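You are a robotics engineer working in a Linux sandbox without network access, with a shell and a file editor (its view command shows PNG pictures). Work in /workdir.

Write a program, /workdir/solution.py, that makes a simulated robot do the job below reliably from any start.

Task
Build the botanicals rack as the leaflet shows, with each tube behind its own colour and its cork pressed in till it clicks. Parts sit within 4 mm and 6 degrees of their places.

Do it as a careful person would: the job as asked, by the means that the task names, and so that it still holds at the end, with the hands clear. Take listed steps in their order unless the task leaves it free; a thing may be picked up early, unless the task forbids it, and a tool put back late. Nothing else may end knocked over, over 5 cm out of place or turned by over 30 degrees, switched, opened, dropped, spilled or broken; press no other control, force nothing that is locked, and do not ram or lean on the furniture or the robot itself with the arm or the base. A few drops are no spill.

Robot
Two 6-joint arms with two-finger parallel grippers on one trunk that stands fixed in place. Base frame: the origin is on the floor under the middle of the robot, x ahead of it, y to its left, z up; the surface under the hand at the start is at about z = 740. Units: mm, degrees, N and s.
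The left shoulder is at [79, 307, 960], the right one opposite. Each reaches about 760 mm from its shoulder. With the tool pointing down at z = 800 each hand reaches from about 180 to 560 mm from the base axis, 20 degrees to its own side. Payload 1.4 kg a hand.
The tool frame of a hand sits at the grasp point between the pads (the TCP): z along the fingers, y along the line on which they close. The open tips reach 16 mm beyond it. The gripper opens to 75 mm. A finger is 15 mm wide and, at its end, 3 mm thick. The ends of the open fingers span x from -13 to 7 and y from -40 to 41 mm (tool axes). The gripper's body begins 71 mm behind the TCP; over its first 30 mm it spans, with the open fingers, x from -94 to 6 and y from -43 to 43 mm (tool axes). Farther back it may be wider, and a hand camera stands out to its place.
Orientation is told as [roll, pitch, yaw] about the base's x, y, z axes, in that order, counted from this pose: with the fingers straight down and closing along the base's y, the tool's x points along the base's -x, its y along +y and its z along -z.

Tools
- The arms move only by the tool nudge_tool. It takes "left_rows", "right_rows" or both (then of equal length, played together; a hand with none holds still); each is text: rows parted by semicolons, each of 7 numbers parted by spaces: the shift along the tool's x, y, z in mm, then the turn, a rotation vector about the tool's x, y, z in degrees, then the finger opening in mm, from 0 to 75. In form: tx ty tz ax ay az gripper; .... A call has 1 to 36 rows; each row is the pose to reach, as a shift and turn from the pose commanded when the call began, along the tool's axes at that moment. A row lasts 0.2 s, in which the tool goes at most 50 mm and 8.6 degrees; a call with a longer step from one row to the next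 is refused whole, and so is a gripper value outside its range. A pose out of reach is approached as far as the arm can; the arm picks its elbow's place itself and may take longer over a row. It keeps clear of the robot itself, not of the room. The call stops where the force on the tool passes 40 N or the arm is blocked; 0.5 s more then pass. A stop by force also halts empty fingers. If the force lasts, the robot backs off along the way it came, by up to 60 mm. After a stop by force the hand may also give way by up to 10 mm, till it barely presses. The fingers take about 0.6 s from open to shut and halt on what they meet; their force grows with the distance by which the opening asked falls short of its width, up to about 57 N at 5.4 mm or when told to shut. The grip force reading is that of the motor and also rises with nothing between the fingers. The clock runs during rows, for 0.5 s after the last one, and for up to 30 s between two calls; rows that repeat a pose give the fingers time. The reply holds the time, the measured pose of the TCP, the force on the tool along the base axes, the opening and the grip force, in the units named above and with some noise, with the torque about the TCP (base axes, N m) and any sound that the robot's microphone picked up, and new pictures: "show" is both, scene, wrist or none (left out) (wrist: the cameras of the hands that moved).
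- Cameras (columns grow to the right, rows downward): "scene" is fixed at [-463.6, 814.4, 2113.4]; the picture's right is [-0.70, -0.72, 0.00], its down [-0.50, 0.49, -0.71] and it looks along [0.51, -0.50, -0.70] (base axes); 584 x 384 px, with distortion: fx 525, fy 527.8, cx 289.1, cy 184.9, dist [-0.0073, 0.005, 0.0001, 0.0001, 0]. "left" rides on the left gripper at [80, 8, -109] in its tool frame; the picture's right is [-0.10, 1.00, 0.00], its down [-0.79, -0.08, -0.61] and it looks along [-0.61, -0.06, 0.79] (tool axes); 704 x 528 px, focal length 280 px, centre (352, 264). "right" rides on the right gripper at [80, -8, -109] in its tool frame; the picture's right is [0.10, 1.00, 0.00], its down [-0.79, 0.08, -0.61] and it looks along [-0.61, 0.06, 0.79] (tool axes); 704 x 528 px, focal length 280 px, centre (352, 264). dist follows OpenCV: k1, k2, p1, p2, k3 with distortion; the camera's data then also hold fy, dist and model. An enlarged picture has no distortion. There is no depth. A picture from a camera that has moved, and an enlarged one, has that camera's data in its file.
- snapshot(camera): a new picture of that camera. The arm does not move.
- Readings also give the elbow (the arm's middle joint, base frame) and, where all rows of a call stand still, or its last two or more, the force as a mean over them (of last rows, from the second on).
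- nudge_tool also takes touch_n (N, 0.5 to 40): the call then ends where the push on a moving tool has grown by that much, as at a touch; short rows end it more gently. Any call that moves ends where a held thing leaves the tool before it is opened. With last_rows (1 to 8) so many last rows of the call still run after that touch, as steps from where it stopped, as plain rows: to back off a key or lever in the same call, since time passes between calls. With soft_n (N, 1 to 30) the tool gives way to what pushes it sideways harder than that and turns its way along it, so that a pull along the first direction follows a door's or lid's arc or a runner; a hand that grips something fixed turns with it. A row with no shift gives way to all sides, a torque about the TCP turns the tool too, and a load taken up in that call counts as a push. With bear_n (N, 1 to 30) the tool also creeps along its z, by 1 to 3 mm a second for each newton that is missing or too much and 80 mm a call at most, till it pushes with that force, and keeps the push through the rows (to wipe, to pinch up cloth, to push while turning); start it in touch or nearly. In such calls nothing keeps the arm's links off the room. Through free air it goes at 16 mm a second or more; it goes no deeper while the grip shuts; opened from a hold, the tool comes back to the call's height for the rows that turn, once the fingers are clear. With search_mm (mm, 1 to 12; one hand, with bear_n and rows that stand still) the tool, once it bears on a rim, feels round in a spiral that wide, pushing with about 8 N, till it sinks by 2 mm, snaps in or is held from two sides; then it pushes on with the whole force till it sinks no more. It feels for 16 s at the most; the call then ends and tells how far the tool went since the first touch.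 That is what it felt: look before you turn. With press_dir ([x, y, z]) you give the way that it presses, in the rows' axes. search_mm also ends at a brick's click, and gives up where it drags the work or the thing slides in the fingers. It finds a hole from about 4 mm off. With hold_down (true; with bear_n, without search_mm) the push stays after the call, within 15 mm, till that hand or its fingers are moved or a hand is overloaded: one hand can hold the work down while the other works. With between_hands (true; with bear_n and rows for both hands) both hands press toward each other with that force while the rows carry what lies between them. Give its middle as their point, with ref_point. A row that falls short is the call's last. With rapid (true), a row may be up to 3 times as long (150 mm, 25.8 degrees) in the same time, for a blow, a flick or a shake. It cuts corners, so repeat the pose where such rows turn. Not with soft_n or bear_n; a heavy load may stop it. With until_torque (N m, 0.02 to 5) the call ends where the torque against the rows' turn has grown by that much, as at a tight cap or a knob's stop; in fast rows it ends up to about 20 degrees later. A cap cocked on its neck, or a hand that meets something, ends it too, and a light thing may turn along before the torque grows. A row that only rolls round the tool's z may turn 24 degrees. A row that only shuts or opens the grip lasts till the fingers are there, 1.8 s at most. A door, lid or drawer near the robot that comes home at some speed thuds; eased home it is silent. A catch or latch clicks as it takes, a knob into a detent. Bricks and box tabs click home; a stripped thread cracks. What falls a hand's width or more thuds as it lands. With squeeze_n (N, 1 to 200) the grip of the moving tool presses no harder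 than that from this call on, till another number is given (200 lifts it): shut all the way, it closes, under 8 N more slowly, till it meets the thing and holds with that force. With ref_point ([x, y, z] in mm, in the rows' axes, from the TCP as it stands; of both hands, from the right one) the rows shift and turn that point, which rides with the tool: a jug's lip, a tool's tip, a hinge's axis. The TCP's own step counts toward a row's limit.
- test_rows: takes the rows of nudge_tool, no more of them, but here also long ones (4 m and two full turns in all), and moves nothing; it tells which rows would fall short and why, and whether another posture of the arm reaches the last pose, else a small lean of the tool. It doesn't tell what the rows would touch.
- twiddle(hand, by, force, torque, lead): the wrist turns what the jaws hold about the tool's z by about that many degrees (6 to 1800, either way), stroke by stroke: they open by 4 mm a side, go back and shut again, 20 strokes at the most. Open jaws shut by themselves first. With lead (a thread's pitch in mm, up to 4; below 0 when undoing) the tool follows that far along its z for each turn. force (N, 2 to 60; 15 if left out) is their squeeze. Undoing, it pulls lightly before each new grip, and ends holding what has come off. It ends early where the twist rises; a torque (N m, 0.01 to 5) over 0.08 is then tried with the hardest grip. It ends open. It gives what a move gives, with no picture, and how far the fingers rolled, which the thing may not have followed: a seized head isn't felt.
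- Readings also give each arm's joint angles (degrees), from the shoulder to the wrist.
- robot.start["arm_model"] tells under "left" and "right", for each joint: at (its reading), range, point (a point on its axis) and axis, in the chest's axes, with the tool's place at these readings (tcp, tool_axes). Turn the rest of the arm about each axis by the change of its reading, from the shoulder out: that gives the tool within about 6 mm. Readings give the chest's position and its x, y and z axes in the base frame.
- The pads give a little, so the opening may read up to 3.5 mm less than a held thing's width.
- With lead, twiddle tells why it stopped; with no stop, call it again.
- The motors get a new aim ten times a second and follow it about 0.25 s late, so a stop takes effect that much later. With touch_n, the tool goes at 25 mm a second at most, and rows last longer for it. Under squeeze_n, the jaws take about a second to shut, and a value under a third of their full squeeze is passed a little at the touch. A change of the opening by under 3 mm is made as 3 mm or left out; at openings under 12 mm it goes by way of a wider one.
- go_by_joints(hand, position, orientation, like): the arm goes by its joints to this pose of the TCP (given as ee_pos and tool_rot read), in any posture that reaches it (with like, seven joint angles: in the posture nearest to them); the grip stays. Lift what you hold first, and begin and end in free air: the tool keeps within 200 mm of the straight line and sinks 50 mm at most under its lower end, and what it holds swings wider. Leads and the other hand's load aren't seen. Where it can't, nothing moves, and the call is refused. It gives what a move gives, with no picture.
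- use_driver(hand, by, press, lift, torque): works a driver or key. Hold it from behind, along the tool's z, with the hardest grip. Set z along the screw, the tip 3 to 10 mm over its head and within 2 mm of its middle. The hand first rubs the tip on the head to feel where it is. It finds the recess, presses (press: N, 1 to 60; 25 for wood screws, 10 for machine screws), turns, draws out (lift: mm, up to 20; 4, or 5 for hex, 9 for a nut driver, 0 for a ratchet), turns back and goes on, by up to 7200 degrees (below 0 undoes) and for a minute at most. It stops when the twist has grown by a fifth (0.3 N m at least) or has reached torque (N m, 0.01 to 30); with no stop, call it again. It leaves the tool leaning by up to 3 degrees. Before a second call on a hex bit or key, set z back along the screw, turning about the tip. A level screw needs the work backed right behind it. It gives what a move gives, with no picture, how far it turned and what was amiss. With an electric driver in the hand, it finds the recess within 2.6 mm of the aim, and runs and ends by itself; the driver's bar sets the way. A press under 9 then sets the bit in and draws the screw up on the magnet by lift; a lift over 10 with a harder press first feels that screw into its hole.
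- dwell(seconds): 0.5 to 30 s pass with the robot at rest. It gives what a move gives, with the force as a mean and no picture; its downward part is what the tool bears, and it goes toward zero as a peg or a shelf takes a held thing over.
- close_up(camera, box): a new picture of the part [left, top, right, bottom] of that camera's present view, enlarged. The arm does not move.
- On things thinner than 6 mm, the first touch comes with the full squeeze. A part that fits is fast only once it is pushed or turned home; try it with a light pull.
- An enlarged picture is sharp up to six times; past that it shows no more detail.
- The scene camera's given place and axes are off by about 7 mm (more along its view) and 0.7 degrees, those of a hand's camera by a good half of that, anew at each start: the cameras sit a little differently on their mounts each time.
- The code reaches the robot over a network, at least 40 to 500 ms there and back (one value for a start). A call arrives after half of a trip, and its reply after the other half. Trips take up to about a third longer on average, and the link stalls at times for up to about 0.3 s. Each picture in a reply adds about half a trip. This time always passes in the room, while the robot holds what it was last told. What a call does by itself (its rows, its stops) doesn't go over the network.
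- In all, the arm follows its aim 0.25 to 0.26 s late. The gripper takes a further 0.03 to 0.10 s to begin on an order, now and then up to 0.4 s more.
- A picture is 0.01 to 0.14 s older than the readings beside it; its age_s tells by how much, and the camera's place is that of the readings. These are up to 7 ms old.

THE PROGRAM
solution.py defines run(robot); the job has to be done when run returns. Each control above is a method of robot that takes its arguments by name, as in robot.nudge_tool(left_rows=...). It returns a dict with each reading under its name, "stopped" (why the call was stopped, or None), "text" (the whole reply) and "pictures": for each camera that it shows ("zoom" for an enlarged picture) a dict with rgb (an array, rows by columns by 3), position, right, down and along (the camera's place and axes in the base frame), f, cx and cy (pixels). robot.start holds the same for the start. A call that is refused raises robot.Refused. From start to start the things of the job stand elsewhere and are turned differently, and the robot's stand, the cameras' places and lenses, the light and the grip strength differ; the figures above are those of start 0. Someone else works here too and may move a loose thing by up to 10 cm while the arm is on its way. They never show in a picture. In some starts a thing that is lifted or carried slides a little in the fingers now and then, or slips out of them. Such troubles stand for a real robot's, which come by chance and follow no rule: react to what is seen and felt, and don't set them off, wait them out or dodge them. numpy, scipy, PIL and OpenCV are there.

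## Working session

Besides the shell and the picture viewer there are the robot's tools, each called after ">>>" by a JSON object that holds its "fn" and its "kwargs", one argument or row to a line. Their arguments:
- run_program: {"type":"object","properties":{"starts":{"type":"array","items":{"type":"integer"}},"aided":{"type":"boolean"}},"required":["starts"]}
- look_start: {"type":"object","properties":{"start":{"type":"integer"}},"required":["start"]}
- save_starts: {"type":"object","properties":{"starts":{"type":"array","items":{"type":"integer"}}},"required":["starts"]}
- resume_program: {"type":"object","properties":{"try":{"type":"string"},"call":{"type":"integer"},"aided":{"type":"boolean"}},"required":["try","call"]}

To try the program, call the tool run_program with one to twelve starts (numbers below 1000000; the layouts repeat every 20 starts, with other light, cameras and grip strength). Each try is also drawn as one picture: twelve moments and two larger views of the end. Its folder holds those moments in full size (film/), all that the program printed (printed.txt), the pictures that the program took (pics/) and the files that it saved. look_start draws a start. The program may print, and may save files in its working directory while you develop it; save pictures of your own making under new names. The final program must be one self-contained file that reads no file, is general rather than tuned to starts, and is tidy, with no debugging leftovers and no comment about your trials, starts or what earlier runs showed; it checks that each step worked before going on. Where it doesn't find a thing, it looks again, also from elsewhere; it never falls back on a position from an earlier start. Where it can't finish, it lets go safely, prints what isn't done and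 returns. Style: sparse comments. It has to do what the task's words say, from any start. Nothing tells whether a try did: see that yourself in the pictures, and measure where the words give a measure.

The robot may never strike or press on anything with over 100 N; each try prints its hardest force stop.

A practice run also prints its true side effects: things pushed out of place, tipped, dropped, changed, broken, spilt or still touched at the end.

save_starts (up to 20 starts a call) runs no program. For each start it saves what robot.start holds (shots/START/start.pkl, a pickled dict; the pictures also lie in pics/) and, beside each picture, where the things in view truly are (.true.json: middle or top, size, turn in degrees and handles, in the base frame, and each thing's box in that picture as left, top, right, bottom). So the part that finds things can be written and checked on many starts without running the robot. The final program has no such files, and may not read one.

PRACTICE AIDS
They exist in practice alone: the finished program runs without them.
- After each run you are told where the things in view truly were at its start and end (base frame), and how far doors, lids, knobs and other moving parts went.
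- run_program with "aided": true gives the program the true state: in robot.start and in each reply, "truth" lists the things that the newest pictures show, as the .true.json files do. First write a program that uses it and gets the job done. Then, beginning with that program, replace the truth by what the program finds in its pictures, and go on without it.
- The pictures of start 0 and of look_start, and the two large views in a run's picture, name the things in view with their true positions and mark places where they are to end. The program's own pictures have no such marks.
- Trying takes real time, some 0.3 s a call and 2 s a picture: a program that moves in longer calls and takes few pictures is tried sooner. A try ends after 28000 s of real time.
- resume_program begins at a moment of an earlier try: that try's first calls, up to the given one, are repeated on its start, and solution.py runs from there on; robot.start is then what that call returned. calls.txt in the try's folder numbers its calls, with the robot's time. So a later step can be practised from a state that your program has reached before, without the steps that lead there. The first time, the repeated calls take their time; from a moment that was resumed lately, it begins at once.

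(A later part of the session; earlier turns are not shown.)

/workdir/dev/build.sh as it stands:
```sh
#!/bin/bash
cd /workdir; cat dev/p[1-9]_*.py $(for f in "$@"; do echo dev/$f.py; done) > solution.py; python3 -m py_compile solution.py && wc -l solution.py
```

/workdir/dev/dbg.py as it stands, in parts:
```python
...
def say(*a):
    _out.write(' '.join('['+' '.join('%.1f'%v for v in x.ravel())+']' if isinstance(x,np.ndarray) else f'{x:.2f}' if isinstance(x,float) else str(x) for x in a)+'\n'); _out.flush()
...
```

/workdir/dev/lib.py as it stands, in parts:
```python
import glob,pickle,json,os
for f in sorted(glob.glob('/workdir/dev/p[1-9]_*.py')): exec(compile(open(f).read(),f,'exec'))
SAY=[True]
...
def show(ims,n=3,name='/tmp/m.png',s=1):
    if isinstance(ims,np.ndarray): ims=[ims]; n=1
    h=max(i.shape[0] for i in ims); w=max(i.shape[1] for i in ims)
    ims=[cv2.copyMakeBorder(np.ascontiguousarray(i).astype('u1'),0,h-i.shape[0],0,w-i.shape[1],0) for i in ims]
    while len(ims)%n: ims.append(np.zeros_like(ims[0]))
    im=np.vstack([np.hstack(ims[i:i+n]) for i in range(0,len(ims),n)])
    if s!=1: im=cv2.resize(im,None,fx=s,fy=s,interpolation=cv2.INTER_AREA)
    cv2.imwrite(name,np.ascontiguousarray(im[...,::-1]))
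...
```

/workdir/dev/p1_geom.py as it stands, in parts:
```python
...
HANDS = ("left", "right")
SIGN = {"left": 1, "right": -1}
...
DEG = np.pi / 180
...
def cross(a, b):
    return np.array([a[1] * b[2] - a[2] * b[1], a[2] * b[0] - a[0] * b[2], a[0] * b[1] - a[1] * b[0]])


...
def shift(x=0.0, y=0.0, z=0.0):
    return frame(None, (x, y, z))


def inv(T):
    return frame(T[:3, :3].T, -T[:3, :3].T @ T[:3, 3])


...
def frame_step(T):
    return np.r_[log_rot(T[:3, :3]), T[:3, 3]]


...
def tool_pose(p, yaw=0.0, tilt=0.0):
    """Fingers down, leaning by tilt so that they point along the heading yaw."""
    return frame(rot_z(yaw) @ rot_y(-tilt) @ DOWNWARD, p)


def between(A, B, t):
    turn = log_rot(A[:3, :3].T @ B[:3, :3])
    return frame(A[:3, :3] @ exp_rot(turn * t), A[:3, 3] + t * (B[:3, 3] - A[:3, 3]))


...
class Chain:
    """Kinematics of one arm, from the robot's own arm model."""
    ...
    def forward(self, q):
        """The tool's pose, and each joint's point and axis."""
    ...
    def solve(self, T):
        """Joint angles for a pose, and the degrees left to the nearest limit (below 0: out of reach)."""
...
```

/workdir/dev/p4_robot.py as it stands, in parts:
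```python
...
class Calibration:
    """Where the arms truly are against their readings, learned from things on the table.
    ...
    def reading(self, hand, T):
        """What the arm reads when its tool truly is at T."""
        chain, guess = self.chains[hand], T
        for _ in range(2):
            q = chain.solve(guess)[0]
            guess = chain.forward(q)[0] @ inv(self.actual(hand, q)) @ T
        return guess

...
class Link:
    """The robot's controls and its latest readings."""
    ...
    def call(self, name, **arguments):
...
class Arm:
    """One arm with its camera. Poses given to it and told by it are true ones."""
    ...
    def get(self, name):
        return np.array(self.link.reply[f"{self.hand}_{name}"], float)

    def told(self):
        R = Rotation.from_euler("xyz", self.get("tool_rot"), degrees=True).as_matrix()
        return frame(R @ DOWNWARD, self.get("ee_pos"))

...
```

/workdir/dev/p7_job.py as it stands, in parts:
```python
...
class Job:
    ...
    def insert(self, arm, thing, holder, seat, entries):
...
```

```bash
cd /workdir; sed -n '1440,1530p' runs/015_start3/log.txt | grep -v 'snapshot\|close_up\|^  @' | cut -c1-150; cat runs/015_start3/printed.txt | tail -20
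```

```text
 #661 l 1 [2.5 1.6 4.1 -0.2 0.6 -0.1 0.0]  -> [419.0 -99.4 920.1] F [-0.8 0.7 -0.5] w 25.70  
  rack 0.74 157 [-0.0 0.2 0.0 -1.2 0.2 -0.3]
  rack 0.74 253 [0.1 -0.1 0.0 1.6 -0.1 -0.4]
  mounted yellow 0.91 141 [-0.1 -0.3 0.0 -0.8 0.4 1.0]
  at 9 [0.2 0.2 0.1 0.0 0.2 21.3]
 #664 l 2 [3.5 0.2 6.1 -0.0 0.0 0.0 0.0]  -> [418.5 -99.7 913.6] F [0.8 -0.1 0.3] w 25.70  
   creep [0.1 0.1 12.6] 0.27 
 #665 l 1 [1.2 0.2 2.2 -0.0 -0.0 0.0 0.0]  -> [419.7 -99.8 912.9] F [3.6 -4.5 1.4] w 25.70  
   creep [-0.2 1.0 11.9] 2.08 
 #666 l 1 [2.1 -0.1 1.7 0.0 0.0 0.0 0.0]  -> [418.0 -99.3 906.6] F [0.9 -0.5 0.4] w 25.70  
   creep [-0.3 -0.7 5.6] 0.00 
 #667 l 1 [0.9 -0.1 2.4 0.0 -0.0 0.0 0.0]  -> [418.6 -99.3 904.1] F [0.3 0.2 1.1] w 25.70  
   creep [-0.3 -0.2 3.1] 0.01 
 #668 l 1 [1.1 -0.1 2.3 0.0 -0.0 0.0 0.0]  -> [418.4 -99.6 902.1] F [1.1 -2.1 0.5] w 25.70  
   creep [-0.4 -0.1 1.1] 0.51 
 #669 l 1 [1.1 -0.1 2.2 0.0 -0.0 0.0 0.0]  -> [417.9 -99.4 899.7] F [0.5 -0.5 0.9] w 25.70  
   creep [-0.3 -0.6 -1.3] 0.62 
 #670 l 1 [0.9 -0.1 2.3 0.0 -0.0 0.0 0.0]  -> [419.4 -99.6 898.2] F [-2.8 2.6 -0.3] w 25.70  
   creep [-0.4 0.7 -2.8] 1.63 
 #671 l 1 [1.5 -0.1 2.0 0.0 -0.0 0.0 0.0]  -> [420.2 -102.2 898.8] F [0.9 -0.7 2.2] w 25.70  
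   creep [-0.6 3.4 -2.2] 4.74 
 #672 l 1 [2.7 -0.1 1.4 0.0 0.0 0.0 0.0]  -> [420.0 -100.8 899.3] F [3.5 -4.0 2.7] w 25.70  
   creep [-0.6 2.5 -1.6] 7.81 
 #673 l 1 [1.4 0.1 2.7 -0.0 -0.0 0.0 0.0]  -> [419.6 -103.4 898.2] F [-1.4 1.7 2.7] w 25.70  
   press [1.7 0.3 0.2 -0.2 4.4 -0.7] 1.83
 #674 l 2 [2.8 2.6 1.9 -0.1 0.4 -0.2 0.0]  -> [420.3 -100.8 898.6] F [1.3 -1.8 4.4] w 25.70  
   press [1.7 0.3 0.3 -0.3 2.9 -0.3] 5.28
 #675 l 1 [1.5 0.4 2.6 0.0 0.4 0.0 0.0]  -> [419.9 -100.3 897.8] F [-0.6 1.6 2.8] w 25.70  
   press [1.5 0.3 0.4 -0.4 2.2 -1.1] 7.51
 #676 l 1 [0.9 0.3 2.9 0.1 0.2 0.1 0.0]  -> [421.1 -101.3 897.9] F [-2.1 1.2 2.4] w 25.70  
   press [1.6 0.3 0.3 -0.6 3.7 -1.0] 10.56
 #677 l 1 [2.3 0.1 2.2 0.0 0.3 0.0 0.0]  -> [422.3 -101.9 897.7] F [-0.7 -0.4 5.3] w 25.70  
   press [1.9 0.3 0.3 -1.2 5.1 -1.2] 13.32
 #678 l 1 [3.4 -0.4 1.7 0.0 0.6 0.0 0.0]  -> [422.0 -101.9 897.5] F [-0.1 -0.4 6.3] w 25.70  
   press [2.0 0.3 0.3 -1.2 5.0 -1.3] 16.12
 #679 l 1 [3.2 -0.4 1.8 0.0 0.7 0.0 0.0]  -> [421.2 -101.4 897.3] F [-1.9 1.6 4.6] w 25.70  
   press [1.7 0.2 0.2 -0.8 3.9 -1.6] 18.95
 #680 l 1 [2.4 -0.1 2.2 -0.1 0.4 0.0 0.0]  -> [421.5 -101.5 897.1] F [0.5 -0.4 6.5] w 25.70  
   press [1.7 0.3 0.4 -1.5 4.2 -1.8] 21.76
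 #681 l 1 [2.6 -0.7 2.1 0.1 0.4 0.1 0.0]  -> [421.5 -101.7 897.1] F [0.4 -1.2 7.7] w 25.70  
   press [1.8 0.3 0.3 -1.2 4.4 -1.8] 24.74
 #682 l 1 [2.7 -0.4 2.1 0.0 0.5 0.1 0.0]  -> [420.3 -102.9 896.8] F [1.4 -2.2 9.6] w 25.70  
   press [2.0 0.3 0.4 -1.1 4.6 -2.0] 27.43
 #683 l 1 [2.8 -0.3 2.1 0.1 0.7 0.1 0.0]  -> [421.6 -101.8 895.9] F [-3.9 4.0 7.3] w 25.70  
   press [1.5 0.2 -0.0 -0.7 4.4 -3.0] 29.55
 #684 l 1 [2.8 -0.0 2.1 -0.1 0.2 -0.2 0.0]  -> [420.2 -103.7 896.2] F [0.7 -0.6 9.8] w 25.70  
   press [1.8 0.4 -0.0 -0.6 5.1 -2.7] 32.82
 #685 l 2 [3.2 2.4 1.9 -0.0 0.6 -0.5 0.0]  -> [421.8 -101.5 895.5] F [-3.9 3.9 7.1] w 25.70  
   press [1.9 0.3 0.3 -1.1 4.5 -3.3] 35.14
 #686 l 1 [2.7 -0.3 2.2 0.0 0.6 0.0 0.0]  -> [421.5 -102.0 895.5] F [-1.6 2.7 8.4] w 25.70  
   press [1.8 0.3 0.4 -1.2 4.6 -3.4] 38.14
 #687 l 1 [2.8 -0.4 2.2 0.1 0.5 0.2 0.0]  -> [421.6 -102.0 895.3] F [-1.8 1.2 11.1] w 25.70  
   press [1.9 0.2 0.2 -0.8 4.8 -3.6] 40.92
 #688 l 1 [2.9 -0.0 2.2 -0.1 0.6 0.0 0.0]  -> [421.3 -101.9 895.0] F [-4.6 3.7 9.5] w 25.70  
   press [1.8 -0.0 0.1 -0.3 4.5 -3.9] 43.62
 #689 l 1 [2.6 -1.7 2.3 -0.2 0.5 0.2 0.0]  -> [420.3 -103.1 895.2] F [-2.1 -0.3 12.7] w 25.70  
   press [2.0 0.2 0.2 -0.9 4.8 -3.6] 46.82
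 #690 l 1 [2.8 -0.2 2.2 -0.1 0.7 0.0 0.0]  -> [420.1 -103.4 895.0] F [-0.6 1.6 13.4] w 25.70  
   press [1.7 0.2 0.2 -0.6 4.7 -3.9] 49.63
 #691 l 1 [2.9 0.2 2.2 -0.1 0.4 0.0 0.0]  -> [419.4 -104.1 894.8] F [-0.1 0.7 14.9] w 25.70  
   press [1.8 0.3 0.1 0.4 4.9 -4.1] 52.42
 #692 l 2 [2.9 3.2 2.2 -0.1 0.5 -0.4 0.0]  -> [421.1 -102.2 894.5] F [-0.5 1.5 15.1] w 25.70  
   press [2.0 0.3 0.3 -0.1 4.7 -4.3] 55.12
 #693 l 1 [2.6 0.7 2.3 0.0 0.7 0.0 0.0]  -> [418.9 -99.5 893.1] F [-3.6 3.5 16.0] w 25.70  heard: snap
   press [0.8 0.0 0.3 0.0 0.6 -5.8] 56.86
 #694 l 1 [-0.8 0.5 3.3 -0.2 -0.5 0.1 0.0]  -> [419.0 -99.5 893.1] F [-2.6 0.6 17.4] w 25.70  
   press [0.9 0.1 0.4 -0.3 0.7 -5.8] 59.86
 #695 l 1 [-0.7 0.2 3.3 -0.0 -0.4 0.1 0.0]  -> [418.7 -99.6 892.9] F [-2.6 1.3 18.2] w 25.70  
   press [1.2 0.1 0.4 -0.4 0.7 -6.0] 62.66
 #696 l 1 [-0.8 0.1 3.4 -0.0 -0.1 0.2 0.0]  -> [419.4 -100.1 892.6] F [-5.0 4.6 17.8] w 25.70  
   press [1.1 0.1 0.4 -0.4 1.5 -6.3] 65.34
 #697 l 1 [0.0 0.1 3.1 -0.0 -0.2 0.2 0.0]  -> [419.5 -100.8 892.4] F [-4.1 4.0 18.5] w 25.70  
   press [1.1 0.1 0.4 -0.5 2.1 -6.5] 68.12
 #698 l 9 [-22.4 0.4 -64.7 -0.0 -0.0 -0.1 0.0]  -> [417.2 -95.6 909.7] F [-1.6 1.8 2.8] w 25.70  
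CLICK False
 #699 l 2 [-3.2 1.0 -5.1 -0.0 -0.0 0.0 0.0]  -> [417.3 -94.5 910.0] F [1.3 -1.7 1.8] w 25.70  
 #700 l 2 [0.0 0.0 0.0 0.0 0.0 0.0 35.0]  -> [407.3 -82.8 896.7] F [-0.5 0.2 1.3] w 35.00  
OPEN cork [-7.1 0.0 -0.2 -1.3 -23.8 -2.4]
 #701 l 6 [-15.5 -0.2 -44.7 -0.0 -0.0 0.0 35.0]  -> [404.2 -77.4 939.1] F [-1.3 1.0 -0.9] w 35.00  
  rack 0.91 193 [0.0 -0.1 0.0 -0.8 -0.4 -0.5]
  mounted cork 0.40 45 [-0.2 0.1 0.0 -0.0 -0.4 -0.2]
CK 702 
PLAN cork left 20
travel left [307.0 243.0 811.0]
 #703 l 13 [317.1 145.6 21.2 -24.0 -2.3 -66.8 47.0]  -> [318.9 236.5 807.8] F [-1.3 -0.5 0.3] w 46.90  
```

View /workdir/runs/015_start3/film.png

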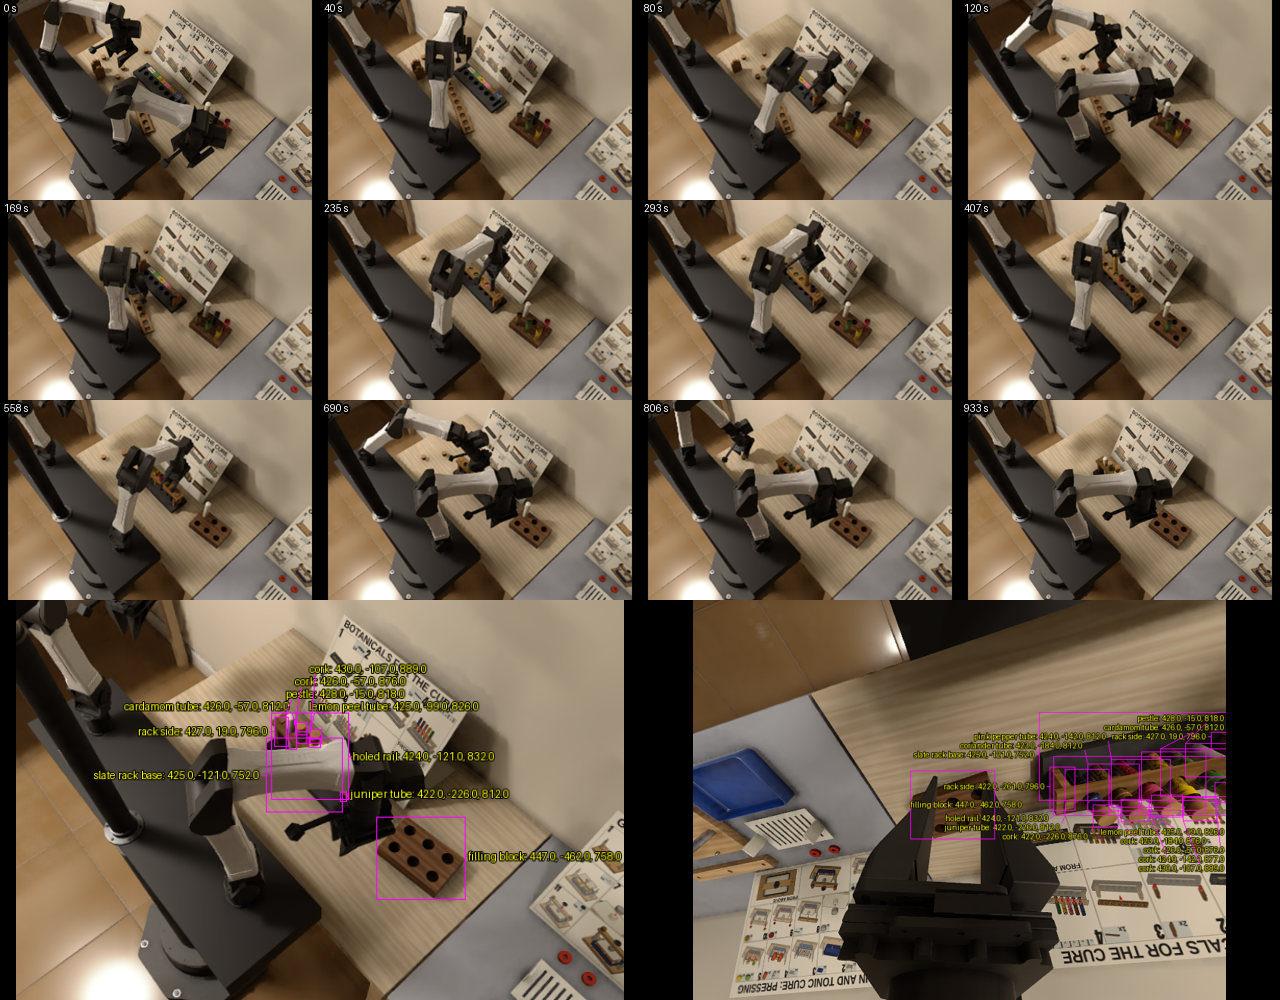

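```bash
cd /workdir; cat > dev/x11.py <<'EOF'
def run(robot):
    link=Link(robot); cal=Calibration(robot.start); out=[]
    for hand in HANDS:
        arm=Arm(link,cal,hand); ch=arm.chain; C=[arm.reading.copy()]; s=SIGN[hand]
        def go(T,n=1,tag=''):
            rows=[]
            for k in range(1,n+1):
                x=frame_step(inv(C[0])@between(C[0],T,k/n)); rows.append(' '.join('%.3f'%v for v in np.r_[x[3:],x[:3]/DEG,75]))
            r=link.call('nudge_tool',**{hand+'_rows':';'.join(rows)}); C[0]=T
            out.append((hand,tag,n,T,arm.told(),arm.get('joint angles'),arm.get('contact_force'),arm.get('torque'),r['time']))
        for pi,(p,yaw,tilt) in enumerate((((330,s*330,1000),0,5),((440,s*150,990),-s*30,25))):
            go(tool_pose(p,yaw,tilt),14,'far')
            q=ch.solve(C[0])[0]; d=np.array([.08,.08,.08,.2,.2,.2])
            for k,sg in enumerate([1]*20+[-1]*30+[1]*20):
                q=q+sg*d; go(ch.forward(q)[0],1,'fine%d'%pi)
            rs=np.random.RandomState(pi)
            for k in range(30):
                q2=q+d*rs.uniform(-12,12,6); go(ch.forward(q2)[0],(1,3,6)[k%3],'jump%d'%pi)
        go(tool_pose((230,s*400,1000),s*20),14,'far')
    _pk.dump(({k:v for k,v in robot.start.items() if k!='pictures'},out),open('j.pkl','wb'))
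EOF
dev/build.sh dbg x11
```

```text
1534 solution.py
```

>>> {"fn": "run_program", "kwargs": {
  "starts": [1,3,4]
}}

```text
start 1: the program crashed; ended at 225 s after 203 calls; force stops 0; side effects: none; picture: runs/016_start1/film.png
truly, at the start (base frame, mm): slate rack base middle [406.0, -49.0, 752.0], turned -96.0 degrees; rack side middle [323.0, 171.0, 786.0], turned -79.0 degrees; rack side middle [325.0, 299.0, 786.0], turned -63.0 degrees; holed rail middle [278.0, -20.0, 746.0], turned -92.0 degrees; juniper tube middle [459.0, -361.0, 807.0], turned -102.0 degrees; coriander tube middle [412.0, -295.0, 807.0], turned -102.0 degrees; pink pepper tube middle [448.0, -415.0, 807.0], turned -102.0 degrees; lemon peel tube middle [389.0, -402.0, 807.0], turned -102.0 degrees; cardamom tube middle [401.0, -348.0, 807.0], turned -102.0 degrees; pestle middle [471.0, -307.0, 813.0], turned -102.0 degrees; cork middle [421.0, 175.0, 753.0], turned -99.0 degrees; cork middle [344.0, 225.0, 753.0], turned -81.0 degrees; cork middle [487.0, 331.0, 753.0], turned 104.0 degrees; cork middle [470.0, 166.0, 753.0], turned -98.0 degrees; cork middle [559.0, 265.0, 753.0], turned -75.0 degrees; leaflet middle [633.0, 15.0, 873.0], turned -94.0 degrees
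truly, at the end (base frame, mm): slate rack base middle [406.0, -49.0, 752.0], turned -96.0 degrees; rack side middle [323.0, 171.0, 786.0], turned -79.0 degrees; rack side middle [325.0, 299.0, 786.0], turned -63.0 degrees; holed rail middle [278.0, -20.0, 746.0], turned -92.0 degrees; juniper tube middle [459.0, -361.0, 807.0], turned -102.0 degrees; coriander tube middle [412.0, -295.0, 807.0], turned -102.0 degrees; pink pepper tube middle [448.0, -415.0, 807.0], turned -102.0 degrees; lemon peel tube middle [389.0, -402.0, 807.0], turned -102.0 degrees; cardamom tube middle [401.0, -348.0, 807.0], turned -102.0 degrees; pestle middle [471.0, -307.0, 813.0], turned -102.0 degrees; cork middle [421.0, 175.0, 753.0], turned -99.0 degrees; cork middle [344.0, 225.0, 753.0], turned -81.0 degrees; cork middle [487.0, 331.0, 753.0], turned 104.0 degrees; cork middle [470.0, 166.0, 753.0], turned -98.0 degrees; cork middle [559.0, 265.0, 753.0], turned -75.0 degrees; filling block middle [430.0, -355.0, 758.0], turned -102.0 degrees
Traceback (most recent call last):
  File "solution.py", line 1518, in run
    arm=Arm(link,cal,hand); ch=arm.chain; C=[arm.reading.copy()]; s=SIGN[hand]
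  File "solution.py", line 802, in __init__
    self.mount = self.nominal = inv(self.reading) @ camera_pose(link.reply["pictures"][hand])
                                                                ~~~~~~~~~~~~~~~~~~~~~~^^^^^^
KeyError: 'right'

start 3: the program crashed; ended at 227 s after 203 calls; force stops 0; side effects: none; picture: runs/016_start3/film.png
truly, at the start (base frame, mm): slate rack base middle [424.0, -121.0, 752.0], turned 89.0 degrees; rack side middle [235.0, 138.0, 786.0], turned -94.0 degrees; rack side middle [248.0, 189.0, 786.0], turned -95.0 degrees; holed rail middle [273.0, -135.0, 746.0], turned 71.0 degrees; juniper tube middle [479.0, -459.0, 807.0], turned -84.0 degrees; coriander tube middle [414.0, -410.0, 807.0], turned -84.0 degrees; pink pepper tube middle [484.0, -514.0, 807.0], turned -84.0 degrees; lemon peel tube middle [424.0, -520.0, 807.0], turned -84.0 degrees; cardamom tube middle [419.0, -465.0, 807.0], turned -84.0 degrees; pestle middle [473.0, -404.0, 813.0], turned -84.0 degrees; cork middle [301.0, 73.0, 753.0], turned -150.0 degrees; cork middle [358.0, 105.0, 753.0], turned -114.0 degrees; cork middle [322.0, 236.0, 753.0], turned -92.0 degrees; cork middle [531.0, 114.0, 753.0], turned -105.0 degrees; cork middle [425.0, 181.0, 753.0], turned -89.0 degrees; filling block middle [449.0, -462.0, 758.0], turned -84.0 degrees
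truly, at the end (base frame, mm): slate rack base middle [424.0, -121.0, 752.0], turned 89.0 degrees; rack side middle [235.0, 138.0, 786.0], turned -94.0 degrees; rack side middle [248.0, 189.0, 786.0], turned -95.0 degrees; holed rail middle [273.0, -135.0, 746.0], turned 71.0 degrees; juniper tube middle [479.0, -459.0, 807.0], turned -84.0 degrees; coriander tube middle [414.0, -410.0, 807.0], turned -84.0 degrees; pink pepper tube middle [484.0, -514.0, 807.0], turned -84.0 degrees; lemon peel tube middle [424.0, -520.0, 807.0], turned -84.0 degrees; cardamom tube middle [419.0, -465.0, 807.0], turned -84.0 degrees; pestle middle [473.0, -404.0, 813.0], turned -84.0 degrees; cork middle [301.0, 73.0, 753.0], turned -150.0 degrees; cork middle [358.0, 105.0, 753.0], turned -114.0 degrees; cork middle [322.0, 236.0, 753.0], turned -92.0 degrees; cork middle [531.0, 114.0, 753.0], turned -105.0 degrees; cork middle [425.0, 181.0, 753.0], turned -89.0 degrees; filling block middle [449.0, -462.0, 758.0], turned -84.0 degrees
Traceback (most recent call last):
  File "solution.py", line 1518, in run
    arm=Arm(link,cal,hand); ch=arm.chain; C=[arm.reading.copy()]; s=SIGN[hand]
  File "solution.py", line 802, in __init__
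    self.mount = self.nominal = inv(self.reading) @ camera_pose(link.reply["pictures"][hand])
                                                                ~~~~~~~~~~~~~~~~~~~~~~^^^^^^
KeyError: 'right'

start 4: the program crashed; ended at 262 s after 203 calls; force stops 0; side effects: none; picture: runs/016_start4/film.png
truly, at the start (base frame, mm): slate rack base middle [413.0, -100.0, 752.0], turned -70.0 degrees; rack side middle [350.0, 120.0, 786.0], turned -130.0 degrees; rack side middle [267.0, 159.0, 786.0], turned -104.0 degrees; holed rail middle [259.0, -154.0, 746.0], turned -89.0 degrees; juniper tube middle [453.0, -392.0, 807.0], turned -83.0 degrees; coriander tube middle [387.0, -345.0, 807.0], turned -83.0 degrees; pink pepper tube middle [460.0, -446.0, 807.0], turned -83.0 degrees; lemon peel tube middle [401.0, -454.0, 807.0], turned -83.0 degrees; cardamom tube middle [394.0, -399.0, 807.0], turned -83.0 degrees; pestle middle [447.0, -337.0, 813.0], turned -83.0 degrees; cork middle [525.0, 171.0, 753.0], turned -64.0 degrees; cork middle [332.0, 186.0, 753.0], turned -61.0 degrees; cork middle [381.0, 281.0, 753.0], turned -88.0 degrees; cork middle [432.0, 207.0, 753.0], turned -101.0 degrees; cork middle [480.0, 277.0, 753.0], turned 9.0 degrees; filling block middle [424.0, -395.0, 758.0], turned -83.0 degrees
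truly, at the end (base frame, mm): slate rack base middle [413.0, -100.0, 752.0], turned -70.0 degrees; rack side middle [350.0, 120.0, 786.0], turned -130.0 degrees; rack side middle [267.0, 159.0, 786.0], turned -104.0 degrees; holed rail middle [259.0, -154.0, 746.0], turned -89.0 degrees; juniper tube middle [453.0, -392.0, 807.0], turned -83.0 degrees; coriander tube middle [387.0, -345.0, 807.0], turned -83.0 degrees; pink pepper tube middle [460.0, -446.0, 807.0], turned -83.0 degrees; lemon peel tube middle [401.0, -454.0, 807.0], turned -83.0 degrees; cardamom tube middle [394.0, -399.0, 807.0], turned -83.0 degrees; pestle middle [447.0, -337.0, 813.0], turned -83.0 degrees; cork middle [332.0, 186.0, 753.0], turned -61.0 degrees; cork middle [381.0, 281.0, 753.0], turned -88.0 degrees; cork middle [432.0, 207.0, 753.0], turned -101.0 degrees; cork middle [480.0, 277.0, 753.0], turned 9.0 degrees; filling block middle [424.0, -395.0, 758.0], turned -83.0 degrees; curing dish middle [322.0, -835.0, 758.0], turned -90.0 degrees
Traceback (most recent call last):
  File "solution.py", line 1518, in run
    arm=Arm(link,cal,hand); ch=arm.chain; C=[arm.reading.copy()]; s=SIGN[hand]
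  File "solution.py", line 802, in __init__
    self.mount = self.nominal = inv(self.reading) @ camera_pose(link.reply["pictures"][hand])
                                                                ~~~~~~~~~~~~~~~~~~~~~~^^^^^^
KeyError: 'right'
```

```bash
cd /workdir; sed -i 's/    for hand in HANDS:\n//; s/    for hand in HANDS:/    for arm in [Arm(link,cal,h) for h in HANDS]:/; s/arm=Arm(link,cal,hand); ch=/hand=arm.hand; ch=/' dev/x11.py; dev/build.sh dbg x11
```

```text
1534 solution.py
```

>>> {"fn": "run_program", "kwargs": {
  "starts": [1,3],
  "aided": true
}}

```text
start 1: the program ran to its end; ended at 450 s after 406 calls; force stops 0; side effects: none; picture: runs/017_start1/film.png
truly, at the start (base frame, mm): slate rack base middle [406.0, -49.0, 752.0], turned -96.0 degrees; rack side middle [323.0, 171.0, 786.0], turned -79.0 degrees; rack side middle [325.0, 299.0, 786.0], turned -63.0 degrees; holed rail middle [278.0, -20.0, 746.0], turned -92.0 degrees; juniper tube middle [459.0, -361.0, 807.0], turned -102.0 degrees; coriander tube middle [412.0, -295.0, 807.0], turned -102.0 degrees; pink pepper tube middle [448.0, -415.0, 807.0], turned -102.0 degrees; lemon peel tube middle [389.0, -402.0, 807.0], turned -102.0 degrees; cardamom tube middle [401.0, -348.0, 807.0], turned -102.0 degrees; pestle middle [471.0, -307.0, 813.0], turned -102.0 degrees; cork middle [421.0, 175.0, 753.0], turned -99.0 degrees; cork middle [344.0, 225.0, 753.0], turned -81.0 degrees; cork middle [487.0, 331.0, 753.0], turned 104.0 degrees; cork middle [470.0, 166.0, 753.0], turned -98.0 degrees; cork middle [559.0, 265.0, 753.0], turned -75.0 degrees; leaflet middle [633.0, 15.0, 873.0], turned -94.0 degrees
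truly, at the end (base frame, mm): slate rack base middle [406.0, -49.0, 752.0], turned -96.0 degrees; rack side middle [323.0, 171.0, 786.0], turned -79.0 degrees; rack side middle [325.0, 299.0, 786.0], turned -63.0 degrees; holed rail middle [278.0, -20.0, 746.0], turned -92.0 degrees; juniper tube middle [459.0, -361.0, 807.0], turned -102.0 degrees; coriander tube middle [412.0, -295.0, 807.0], turned -102.0 degrees; pink pepper tube middle [448.0, -415.0, 807.0], turned -102.0 degrees; lemon peel tube middle [389.0, -402.0, 807.0], turned -102.0 degrees; cardamom tube middle [401.0, -348.0, 807.0], turned -102.0 degrees; pestle middle [471.0, -307.0, 813.0], turned -102.0 degrees; cork middle [421.0, 175.0, 753.0], turned -99.0 degrees; cork middle [344.0, 225.0, 753.0], turned -81.0 degrees; cork middle [487.0, 331.0, 753.0], turned 104.0 degrees; cork middle [470.0, 166.0, 753.0], turned -98.0 degrees; cork middle [559.0, 265.0, 753.0], turned -75.0 degrees; filling block middle [430.0, -355.0, 758.0], turned -102.0 degrees

start 3: the program ran to its end; ended at 455 s after 406 calls; force stops 0; side effects: none; picture: runs/017_start3/film.png
truly, at the start (base frame, mm): slate rack base middle [424.0, -121.0, 752.0], turned 89.0 degrees; rack side middle [235.0, 138.0, 786.0], turned -94.0 degrees; rack side middle [248.0, 189.0, 786.0], turned -95.0 degrees; holed rail middle [273.0, -135.0, 746.0], turned 71.0 degrees; juniper tube middle [479.0, -459.0, 807.0], turned -84.0 degrees; coriander tube middle [414.0, -410.0, 807.0], turned -84.0 degrees; pink pepper tube middle [484.0, -514.0, 807.0], turned -84.0 degrees; lemon peel tube middle [424.0, -520.0, 807.0], turned -84.0 degrees; cardamom tube middle [419.0, -465.0, 807.0], turned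 -84.0 degrees; pestle middle [473.0, -404.0, 813.0], turned -84.0 degrees; cork middle [301.0, 73.0, 753.0], turned -150.0 degrees; cork middle [358.0, 105.0, 753.0], turned -114.0 degrees; cork middle [322.0, 236.0, 753.0], turned -92.0 degrees; cork middle [531.0, 114.0, 753.0], turned -105.0 degrees; cork middle [425.0, 181.0, 753.0], turned -89.0 degrees; filling block middle [449.0, -462.0, 758.0], turned -84.0 degrees
truly, at the end (base frame, mm): slate rack base middle [424.0, -121.0, 752.0], turned 89.0 degrees; rack side middle [235.0, 138.0, 786.0], turned -94.0 degrees; rack side middle [248.0, 189.0, 786.0], turned -95.0 degrees; holed rail middle [273.0, -135.0, 746.0], turned 71.0 degrees; juniper tube middle [479.0, -459.0, 807.0], turned -84.0 degrees; coriander tube middle [414.0, -410.0, 807.0], turned -84.0 degrees; pink pepper tube middle [484.0, -514.0, 807.0], turned -84.0 degrees; lemon peel tube middle [424.0, -520.0, 807.0], turned -84.0 degrees; cardamom tube middle [419.0, -465.0, 807.0], turned -84.0 degrees; pestle middle [473.0, -404.0, 813.0], turned -84.0 degrees; cork middle [301.0, 73.0, 753.0], turned -150.0 degrees; cork middle [358.0, 105.0, 753.0], turned -114.0 degrees; cork middle [322.0, 236.0, 753.0], turned -92.0 degrees; cork middle [531.0, 114.0, 753.0], turned -105.0 degrees; cork middle [425.0, 181.0, 753.0], turned -89.0 degrees; filling block middle [449.0, -462.0, 758.0], turned -84.0 degrees
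```

```bash
cd /workdir; cat > /tmp/t50.py <<'EOF'
import sys; sys.path.insert(0,'/workdir/dev')
from lib import *
def jac(ch,q):
    T,P,A=ch.forward(q); return np.vstack([A.T,np.cross(A,T[:3,3]-P).T])
def load(run):
    st,out=pickle.load(open(f'/workdir/runs/{run}/j.pkl','rb')); D={}
    for hand,tag,n,C,T,ja,F,M,t in out:
        ch=Chain(st,hand); q=ch.solve(T)[0]; qc=ch.solve(C)[0]
        tau=jac(ch,q).T@np.r_[M,F/1000]
        D.setdefault((hand,tag),[]).append(np.r_[qc,q,tau,n,ja[Chain.JOINTS]])
    return {k:np.array(v) for k,v in D.items()}
def plot(series,w=300,h=200):
    im=np.full((h,w,3),255,'u1'); allx=np.concatenate([s[0] for s in series]); ally=np.concatenate([s[1] for s in series])
    x0,x1,y0,y1=allx.min(),allx.max(),ally.min(),ally.max()
    for (x,y),c in zip(series,[(255,0,0),(0,0,255),(0,150,0),(0,0,0)]):
        p=np.int32(np.c_[5+(x-x0)/(x1-x0+1e-9)*(w-10),h-5-(y-y0)/(y1-y0+1e-9)*(h-25)])
        cv2.polylines(im,[p],False,c,1,cv2.LINE_AA)
        for u in p: cv2.circle(im,tuple(u),1,c,-1)
    cv2.putText(im,'x %.2f..%.2f y %.2f..%.2f'%(x0,x1,y0,y1),(3,12),0,.42,(0,0,0),1); return im
if __name__=='__main__':
    ims=[]
    for run in ('017_start1','017_start3'):
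        D=load(run)
        for k,v in D.items():
            if 'fine' in k[1]:
                e=v[:,:6]-v[:,6:12]; o=[]
                for j in range(6):
                    a,b=np.polyfit(e[:,j],v[:,12+j],1); o.append('%6.1f %5.2f f%.2f (%.2f)'%(a/DEG,-b/a,(e[:,j].max()-e[:,j].min())/2,np.std(v[:,12+j]-a*e[:,j]-b)))
                print(run[-6:],*k,'|'.join(o))
                if run.endswith('1'): ims+=[plot([(v[:,j]-v[0,j],v[:,6+j]-v[0,6+j])],230,200) for j in range(6)]
    show(ims,6)
EOF
python3 /tmp/t50.py
```

```text
start1 left fine0  -10.6  0.07 f0.35 (0.15)| -22.5  0.09 f0.38 (0.18)|   4.6 -0.32 f0.34 (0.50)| -26.1  0.03 f0.46 (0.30)|   2.2 -0.08 f0.48 (0.09)|  -3.3  0.09 f0.49 (0.04)
start1 left fine1  -30.1  0.04 f0.39 (0.20)|   5.1 -0.45 f0.48 (0.33)| -78.1 -0.04 f0.46 (0.70)|   1.0 -0.77 f0.47 (0.53)|   7.6  0.07 f0.46 (0.08)|  -3.0 -0.01 f0.36 (0.03)
start1 right fine0  -10.5 -0.11 f0.31 (0.15)| -17.4 -0.19 f0.41 (0.17)|  15.9  0.22 f0.31 (0.45)|  -3.7 -0.47 f0.45 (0.31)|   3.6 -0.17 f0.53 (0.09)|  -2.3  0.04 f0.50 (0.04)
start1 right fine1  -35.4  0.02 f0.31 (0.24)| -12.9  0.69 f0.60 (0.31)|   9.7 -1.75 f0.43 (0.67)| -23.1  0.47 f0.49 (0.45)|   5.6  0.04 f0.65 (0.10)|  -5.7  0.13 f0.42 (0.04)
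start3 left fine0   -3.4 -0.03 f0.33 (0.16)|  -8.4  0.13 f0.36 (0.17)|   4.0 -0.88 f0.25 (0.50)|  -8.4  0.14 f0.45 (0.34)|   3.7  0.05 f0.49 (0.10)|  -2.1  0.00 f0.48 (0.04)
start3 left fine1    8.8  0.05 f0.40 (0.21)| -16.9  0.18 f0.44 (0.30)| -19.4  0.18 f0.32 (0.72)| -20.3  0.22 f0.52 (0.54)|  -2.8  0.08 f0.58 (0.09)|  -0.6  0.66 f0.37 (0.04)
start3 right fine0  -10.4 -0.05 f0.37 (0.15)| -14.9 -0.02 f0.41 (0.19)|  -8.2  0.44 f0.24 (0.54)| -12.7  0.11 f0.47 (0.34)|   4.2  0.03 f0.49 (0.09)|  -2.8 -0.12 f0.54 (0.04)
start3 right fine1  -16.8  0.22 f0.32 (0.22)| -10.9  0.28 f0.52 (0.30)| -14.5  0.17 f0.46 (0.65)|   9.2  0.03 f0.57 (0.46)|   3.0  0.36 f0.51 (0.09)|  -4.0  0.03 f0.41 (0.04)
```

View /tmp/m.png

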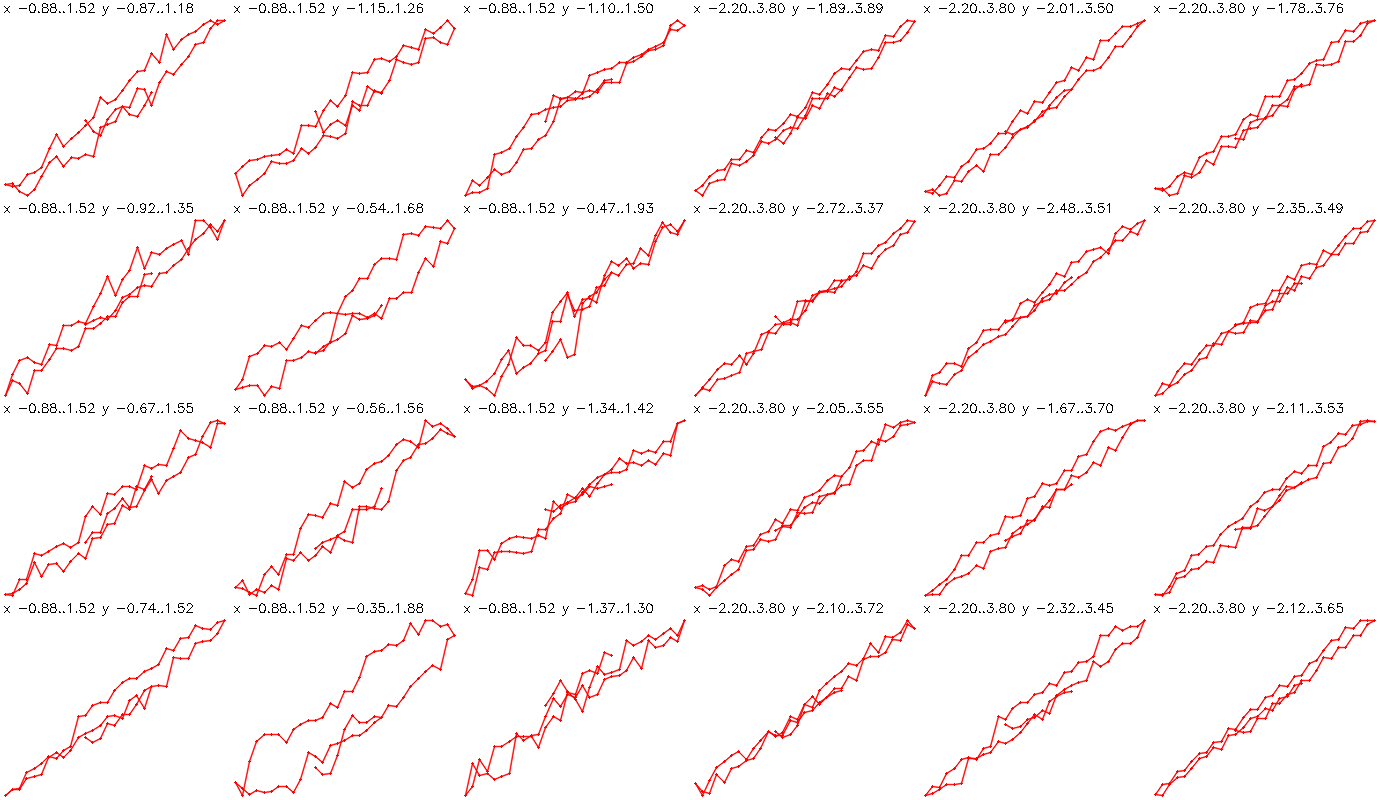

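```bash
cd /workdir; cat > dev/x12.py <<'EOF'
def run(robot):
    link=Link(robot); cal=Calibration(robot.start); arm=Arm(link,cal,'left'); ch=arm.chain; C=[arm.reading.copy()]; hand='left'
    def rep(tag,r):
        T=arm.told(); say(tag,float(r['time']),(ch.solve(T)[0]-ch.solve(C[0])[0])*10,T[:3,3]-C[0][:3,3],arm.get('contact_force'),arm.get('torque')*10)
    def go(T,n=1,tag='',rest=0,**o):
        rows=[]
        for k in list(range(1,n+1))+[n]*rest:
            x=frame_step(inv(C[0])@between(C[0],T,k/n)); rows.append(' '.join('%.3f'%v for v in np.r_[x[3:],x[:3]/DEG,75]))
        r=link.call('nudge_tool',**{hand+'_rows':';'.join(rows)},**o); C[0]=T; rep('>'+tag,r)
    go(tool_pose((440,150,990),-30,25),14,'far')
    for k in range(5): rep('>dwell',link.call('dwell',seconds=0.5))
    for k in range(4): go(C[0],1,'zero')
    for k in range(5): go(shift(z=-1)@C[0],1,'z-1')
    for k in range(5): rep('>dwell',link.call('dwell',seconds=0.5))
    for k in range(5): go(shift(z=-1)@C[0],1,'z-1 rest3',3)
    for k in range(5): go(shift(z=-.1)@C[0],1,'z-.1')
    for k in range(5): go(shift(z=-1)@C[0],8,'z-1 slow')
    for k in range(5): go(shift(z=-3)@C[0],1,'z-3 touch',touch_n=30)
EOF
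dev/build.sh dbg x12
```

```text
1532 solution.py
```

>>> {"fn": "run_program", "kwargs": {
  "starts": [1],
  "aided": true
}}

```text
start 1: the program ran to its end; ended at 53 s after 40 calls; force stops 0; side effects: none; picture: runs/018_start1/film.png
truly, at the start (base frame, mm): slate rack base middle [406.0, -49.0, 752.0], turned -96.0 degrees; rack side middle [323.0, 171.0, 786.0], turned -79.0 degrees; rack side middle [325.0, 299.0, 786.0], turned -63.0 degrees; holed rail middle [278.0, -20.0, 746.0], turned -92.0 degrees; juniper tube middle [459.0, -361.0, 807.0], turned -102.0 degrees; coriander tube middle [412.0, -295.0, 807.0], turned -102.0 degrees; pink pepper tube middle [448.0, -415.0, 807.0], turned -102.0 degrees; lemon peel tube middle [389.0, -402.0, 807.0], turned -102.0 degrees; cardamom tube middle [401.0, -348.0, 807.0], turned -102.0 degrees; pestle middle [471.0, -307.0, 813.0], turned -102.0 degrees; cork middle [421.0, 175.0, 753.0], turned -99.0 degrees; cork middle [344.0, 225.0, 753.0], turned -81.0 degrees; cork middle [487.0, 331.0, 753.0], turned 104.0 degrees; cork middle [470.0, 166.0, 753.0], turned -98.0 degrees; cork middle [559.0, 265.0, 753.0], turned -75.0 degrees; leaflet middle [633.0, 15.0, 873.0], turned -94.0 degrees
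truly, at the end (base frame, mm): slate rack base middle [406.0, -49.0, 752.0], turned -96.0 degrees; rack side middle [323.0, 171.0, 786.0], turned -79.0 degrees; rack side middle [325.0, 299.0, 786.0], turned -63.0 degrees; holed rail middle [278.0, -20.0, 746.0], turned -92.0 degrees; juniper tube middle [459.0, -361.0, 807.0], turned -102.0 degrees; coriander tube middle [412.0, -295.0, 807.0], turned -102.0 degrees; pink pepper tube middle [448.0, -415.0, 807.0], turned -102.0 degrees; lemon peel tube middle [389.0, -402.0, 807.0], turned -102.0 degrees; cardamom tube middle [401.0, -348.0, 807.0], turned -102.0 degrees; pestle middle [471.0, -307.0, 813.0], turned -102.0 degrees; cork middle [421.0, 175.0, 753.0], turned -99.0 degrees; cork middle [344.0, 225.0, 753.0], turned -81.0 degrees; cork middle [487.0, 331.0, 753.0], turned 104.0 degrees; cork middle [470.0, 166.0, 753.0], turned -98.0 degrees; cork middle [559.0, 265.0, 753.0], turned -75.0 degrees; leaflet middle [633.0, 15.0, 873.0], turned -94.0 degrees
```

```bash
cd /workdir; grep '^>' runs/018_start1/log.txt
```

```text
>far 3.60 [-0.6 2.8 -0.3 3.1 2.9 1.8] [-0.6 1.4 -2.1] [3.9 -1.7 0.4] [0.3 0.6 -0.5]
>dwell 4.80 [-0.3 2.9 -0.6 2.4 2.4 1.2] [-0.3 1.0 -1.9] [0.8 -0.6 0.7] [-0.4 0.3 0.5]
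>dwell 6.00 [-0.3 2.9 -0.6 2.4 2.4 1.2] [-0.3 1.0 -1.9] [0.2 -0.6 1.2] [-0.1 0.2 0.0]
>dwell 7.20 [-0.3 2.9 -0.6 2.4 2.4 1.2] [-0.3 1.0 -1.9] [1.7 -0.9 0.3] [0.1 0.2 0.4]
>dwell 8.40 [-0.3 2.9 -0.6 2.4 2.4 1.2] [-0.3 1.0 -1.9] [1.4 -0.1 -0.5] [0.2 0.0 0.2]
>dwell 9.60 [-0.3 2.9 -0.6 2.4 2.4 1.2] [-0.3 1.0 -1.9] [0.9 0.2 -0.4] [0.2 -0.3 -0.1]
>zero 10.60 [-0.3 2.9 -0.6 2.4 2.4 1.2] [-0.3 1.0 -1.9] [2.0 -1.2 -0.1] [0.2 0.3 0.2]
>zero 11.50 [-0.3 2.9 -0.6 2.4 2.4 1.2] [-0.3 1.0 -1.9] [0.8 -0.3 0.4] [0.3 0.0 0.1]
>zero 12.40 [-0.3 2.9 -0.6 2.4 2.4 1.2] [-0.3 1.0 -1.9] [0.7 -0.3 0.0] [0.2 0.0 0.2]
>zero 13.30 [-0.3 2.9 -0.6 2.4 2.4 1.2] [-0.3 1.0 -1.9] [0.7 -0.1 0.7] [0.3 0.0 0.1]
>z-1 14.30 [-0.1 2.1 -0.8 2.3 2.4 1.5] [-0.3 0.8 -1.3] [0.6 -0.4 0.4] [0.1 0.4 -0.2]
>z-1 15.20 [0.2 1.8 -1.3 3.1 2.5 1.7] [-0.5 0.7 -0.9] [1.7 -0.4 0.3] [-0.1 0.0 -0.1]
>z-1 16.10 [-0.1 2.2 -2.5 3.9 2.4 1.5] [-0.3 0.8 -0.6] [1.7 -0.4 -0.5] [0.1 0.1 0.0]
>z-1 17.00 [-0.1 3.0 -5.2 4.0 2.1 1.6] [0.7 0.3 0.4] [1.5 -0.1 0.8] [0.2 -0.3 0.2]
>z-1 18.00 [0.4 3.2 -4.9 4.4 2.0 1.1] [0.3 0.1 0.0] [3.4 -1.5 0.3] [0.1 0.0 0.3]
>dwell 19.20 [0.2 3.0 -3.4 3.1 2.3 1.8] [0.3 0.3 -0.5] [1.4 -0.8 1.1] [0.1 -0.1 -0.1]
>dwell 20.40 [0.2 3.0 -3.4 3.1 2.3 1.8] [0.3 0.3 -0.5] [0.7 -0.3 1.1] [0.2 -0.1 -0.1]
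>dwell 21.60 [0.2 3.0 -3.4 3.1 2.3 1.8] [0.3 0.3 -0.5] [0.8 -0.6 0.3] [0.3 0.1 -0.2]
>dwell 22.80 [0.2 3.0 -3.4 3.1 2.3 1.8] [0.3 0.3 -0.5] [0.8 0.4 0.9] [0.1 -0.3 -0.2]
>dwell 24.00 [0.2 3.0 -3.4 3.1 2.3 1.8] [0.3 0.3 -0.5] [1.3 -0.3 0.3] [0.3 0.2 -0.3]
>z-1 rest3 25.60 [0.2 2.6 -2.4 2.6 1.9 0.9] [0.1 0.3 -0.7] [0.9 0.0 0.7] [-0.1 0.1 0.0]
>z-1 rest3 27.10 [0.3 3.1 -4.3 3.9 2.0 1.0] [0.3 0.2 -0.2] [1.1 -0.3 0.4] [0.2 0.2 0.0]
>z-1 rest3 28.60 [0.4 1.9 -1.6 2.4 2.0 1.1] [-0.2 0.3 -0.7] [0.8 -0.7 0.4] [-0.2 0.2 0.1]
>z-1 rest3 30.10 [0.5 2.2 -1.7 2.3 2.0 1.2] [-0.1 0.2 -0.8] [0.4 -0.9 0.5] [0.2 -0.2 -0.2]
>z-1 rest3 31.60 [0.6 2.2 -2.2 2.7 2.5 2.2] [-0.1 0.2 -0.6] [1.3 -1.0 -0.1] [-0.3 0.3 0.2]
>z-.1 32.60 [0.6 2.2 -2.4 2.9 2.5 2.2] [-0.1 0.2 -0.5] [1.0 0.2 0.8] [0.1 0.5 -0.2]
>z-.1 33.50 [0.6 2.2 -2.6 3.1 2.5 2.2] [-0.1 0.2 -0.4] [0.3 -0.5 0.7] [-0.2 -0.2 -0.4]
>z-.1 34.40 [0.6 2.2 -2.9 3.3 2.5 2.2] [-0.1 0.2 -0.3] [1.0 -0.6 0.2] [0.0 -0.2 0.1]
>z-.1 35.30 [0.6 2.2 -3.1 3.6 2.5 2.2] [-0.1 0.2 -0.2] [1.6 -0.3 0.7] [0.0 -0.1 -0.1]
>z-.1 36.30 [0.5 3.0 -2.1 2.8 2.6 2.0] [-0.1 0.3 -1.2] [1.3 -0.7 -0.2] [-0.1 -0.1 0.1]
>z-1 slow 38.60 [0.8 3.5 -4.4 4.6 2.3 1.4] [0.0 0.0 -0.5] [-0.2 -0.6 0.2] [0.4 0.0 0.0]
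>z-1 slow 40.90 [-0.1 2.8 -3.9 3.8 2.2 1.6] [0.3 0.5 -0.2] [1.4 -0.9 1.2] [-0.1 0.5 -0.1]
>z-1 slow 43.20 [0.1 2.9 -3.5 3.4 2.3 1.7] [0.3 0.4 -0.4] [0.6 0.5 0.6] [0.4 0.2 0.0]
>z-1 slow 45.60 [0.1 2.9 -5.8 5.6 2.3 1.7] [0.3 0.4 0.6] [1.0 0.3 0.3] [0.2 -0.1 -0.1]
>z-1 slow 47.90 [0.5 2.3 -3.9 3.3 1.9 1.2] [0.3 0.0 0.2] [1.7 -0.3 1.0] [-0.1 0.1 -0.2]
>z-3 touch 48.80 [0.2 2.6 -7.4 6.6 1.8 1.0] [0.5 0.1 1.6] [0.7 0.4 -0.4] [0.2 0.1 0.5]
>z-3 touch 49.70 [0.1 2.0 -4.4 4.1 2.2 1.8] [0.3 0.3 0.6] [0.4 -0.7 0.5] [-0.1 0.4 0.3]
>z-3 touch 50.60 [0.4 2.6 -4.1 4.2 2.0 1.1] [0.1 0.2 0.0] [2.6 -0.4 0.2] [0.2 0.6 -0.1]
>z-3 touch 51.60 [0.4 2.0 -3.8 4.4 2.4 2.0] [-0.1 0.3 0.2] [1.4 0.0 0.4] [0.4 0.1 -0.1]
>z-3 touch 52.50 [0.4 1.1 -2.3 2.9 2.3 2.0] [-0.1 0.3 0.2] [1.1 -0.5 0.3] [0.2 0.6 0.1]
```

```bash
cd /workdir; sed -i "s/for k in range(1,n+1):/for k in list(range(1,n+1))+[n]*4:/; s/\[1\]\*20+\[-1\]\*30+\[1\]\*20/[1]*12+[-1]*20+[1]*12/; s/rs.uniform(-12,12,6)/rs.uniform(-9,9,6)/; s/(1,3,6)\[k%3\]/(1,3,6)[k%3]/" dev/x11.py; dev/build.sh dbg x11
```

```text
1534 solution.py
```

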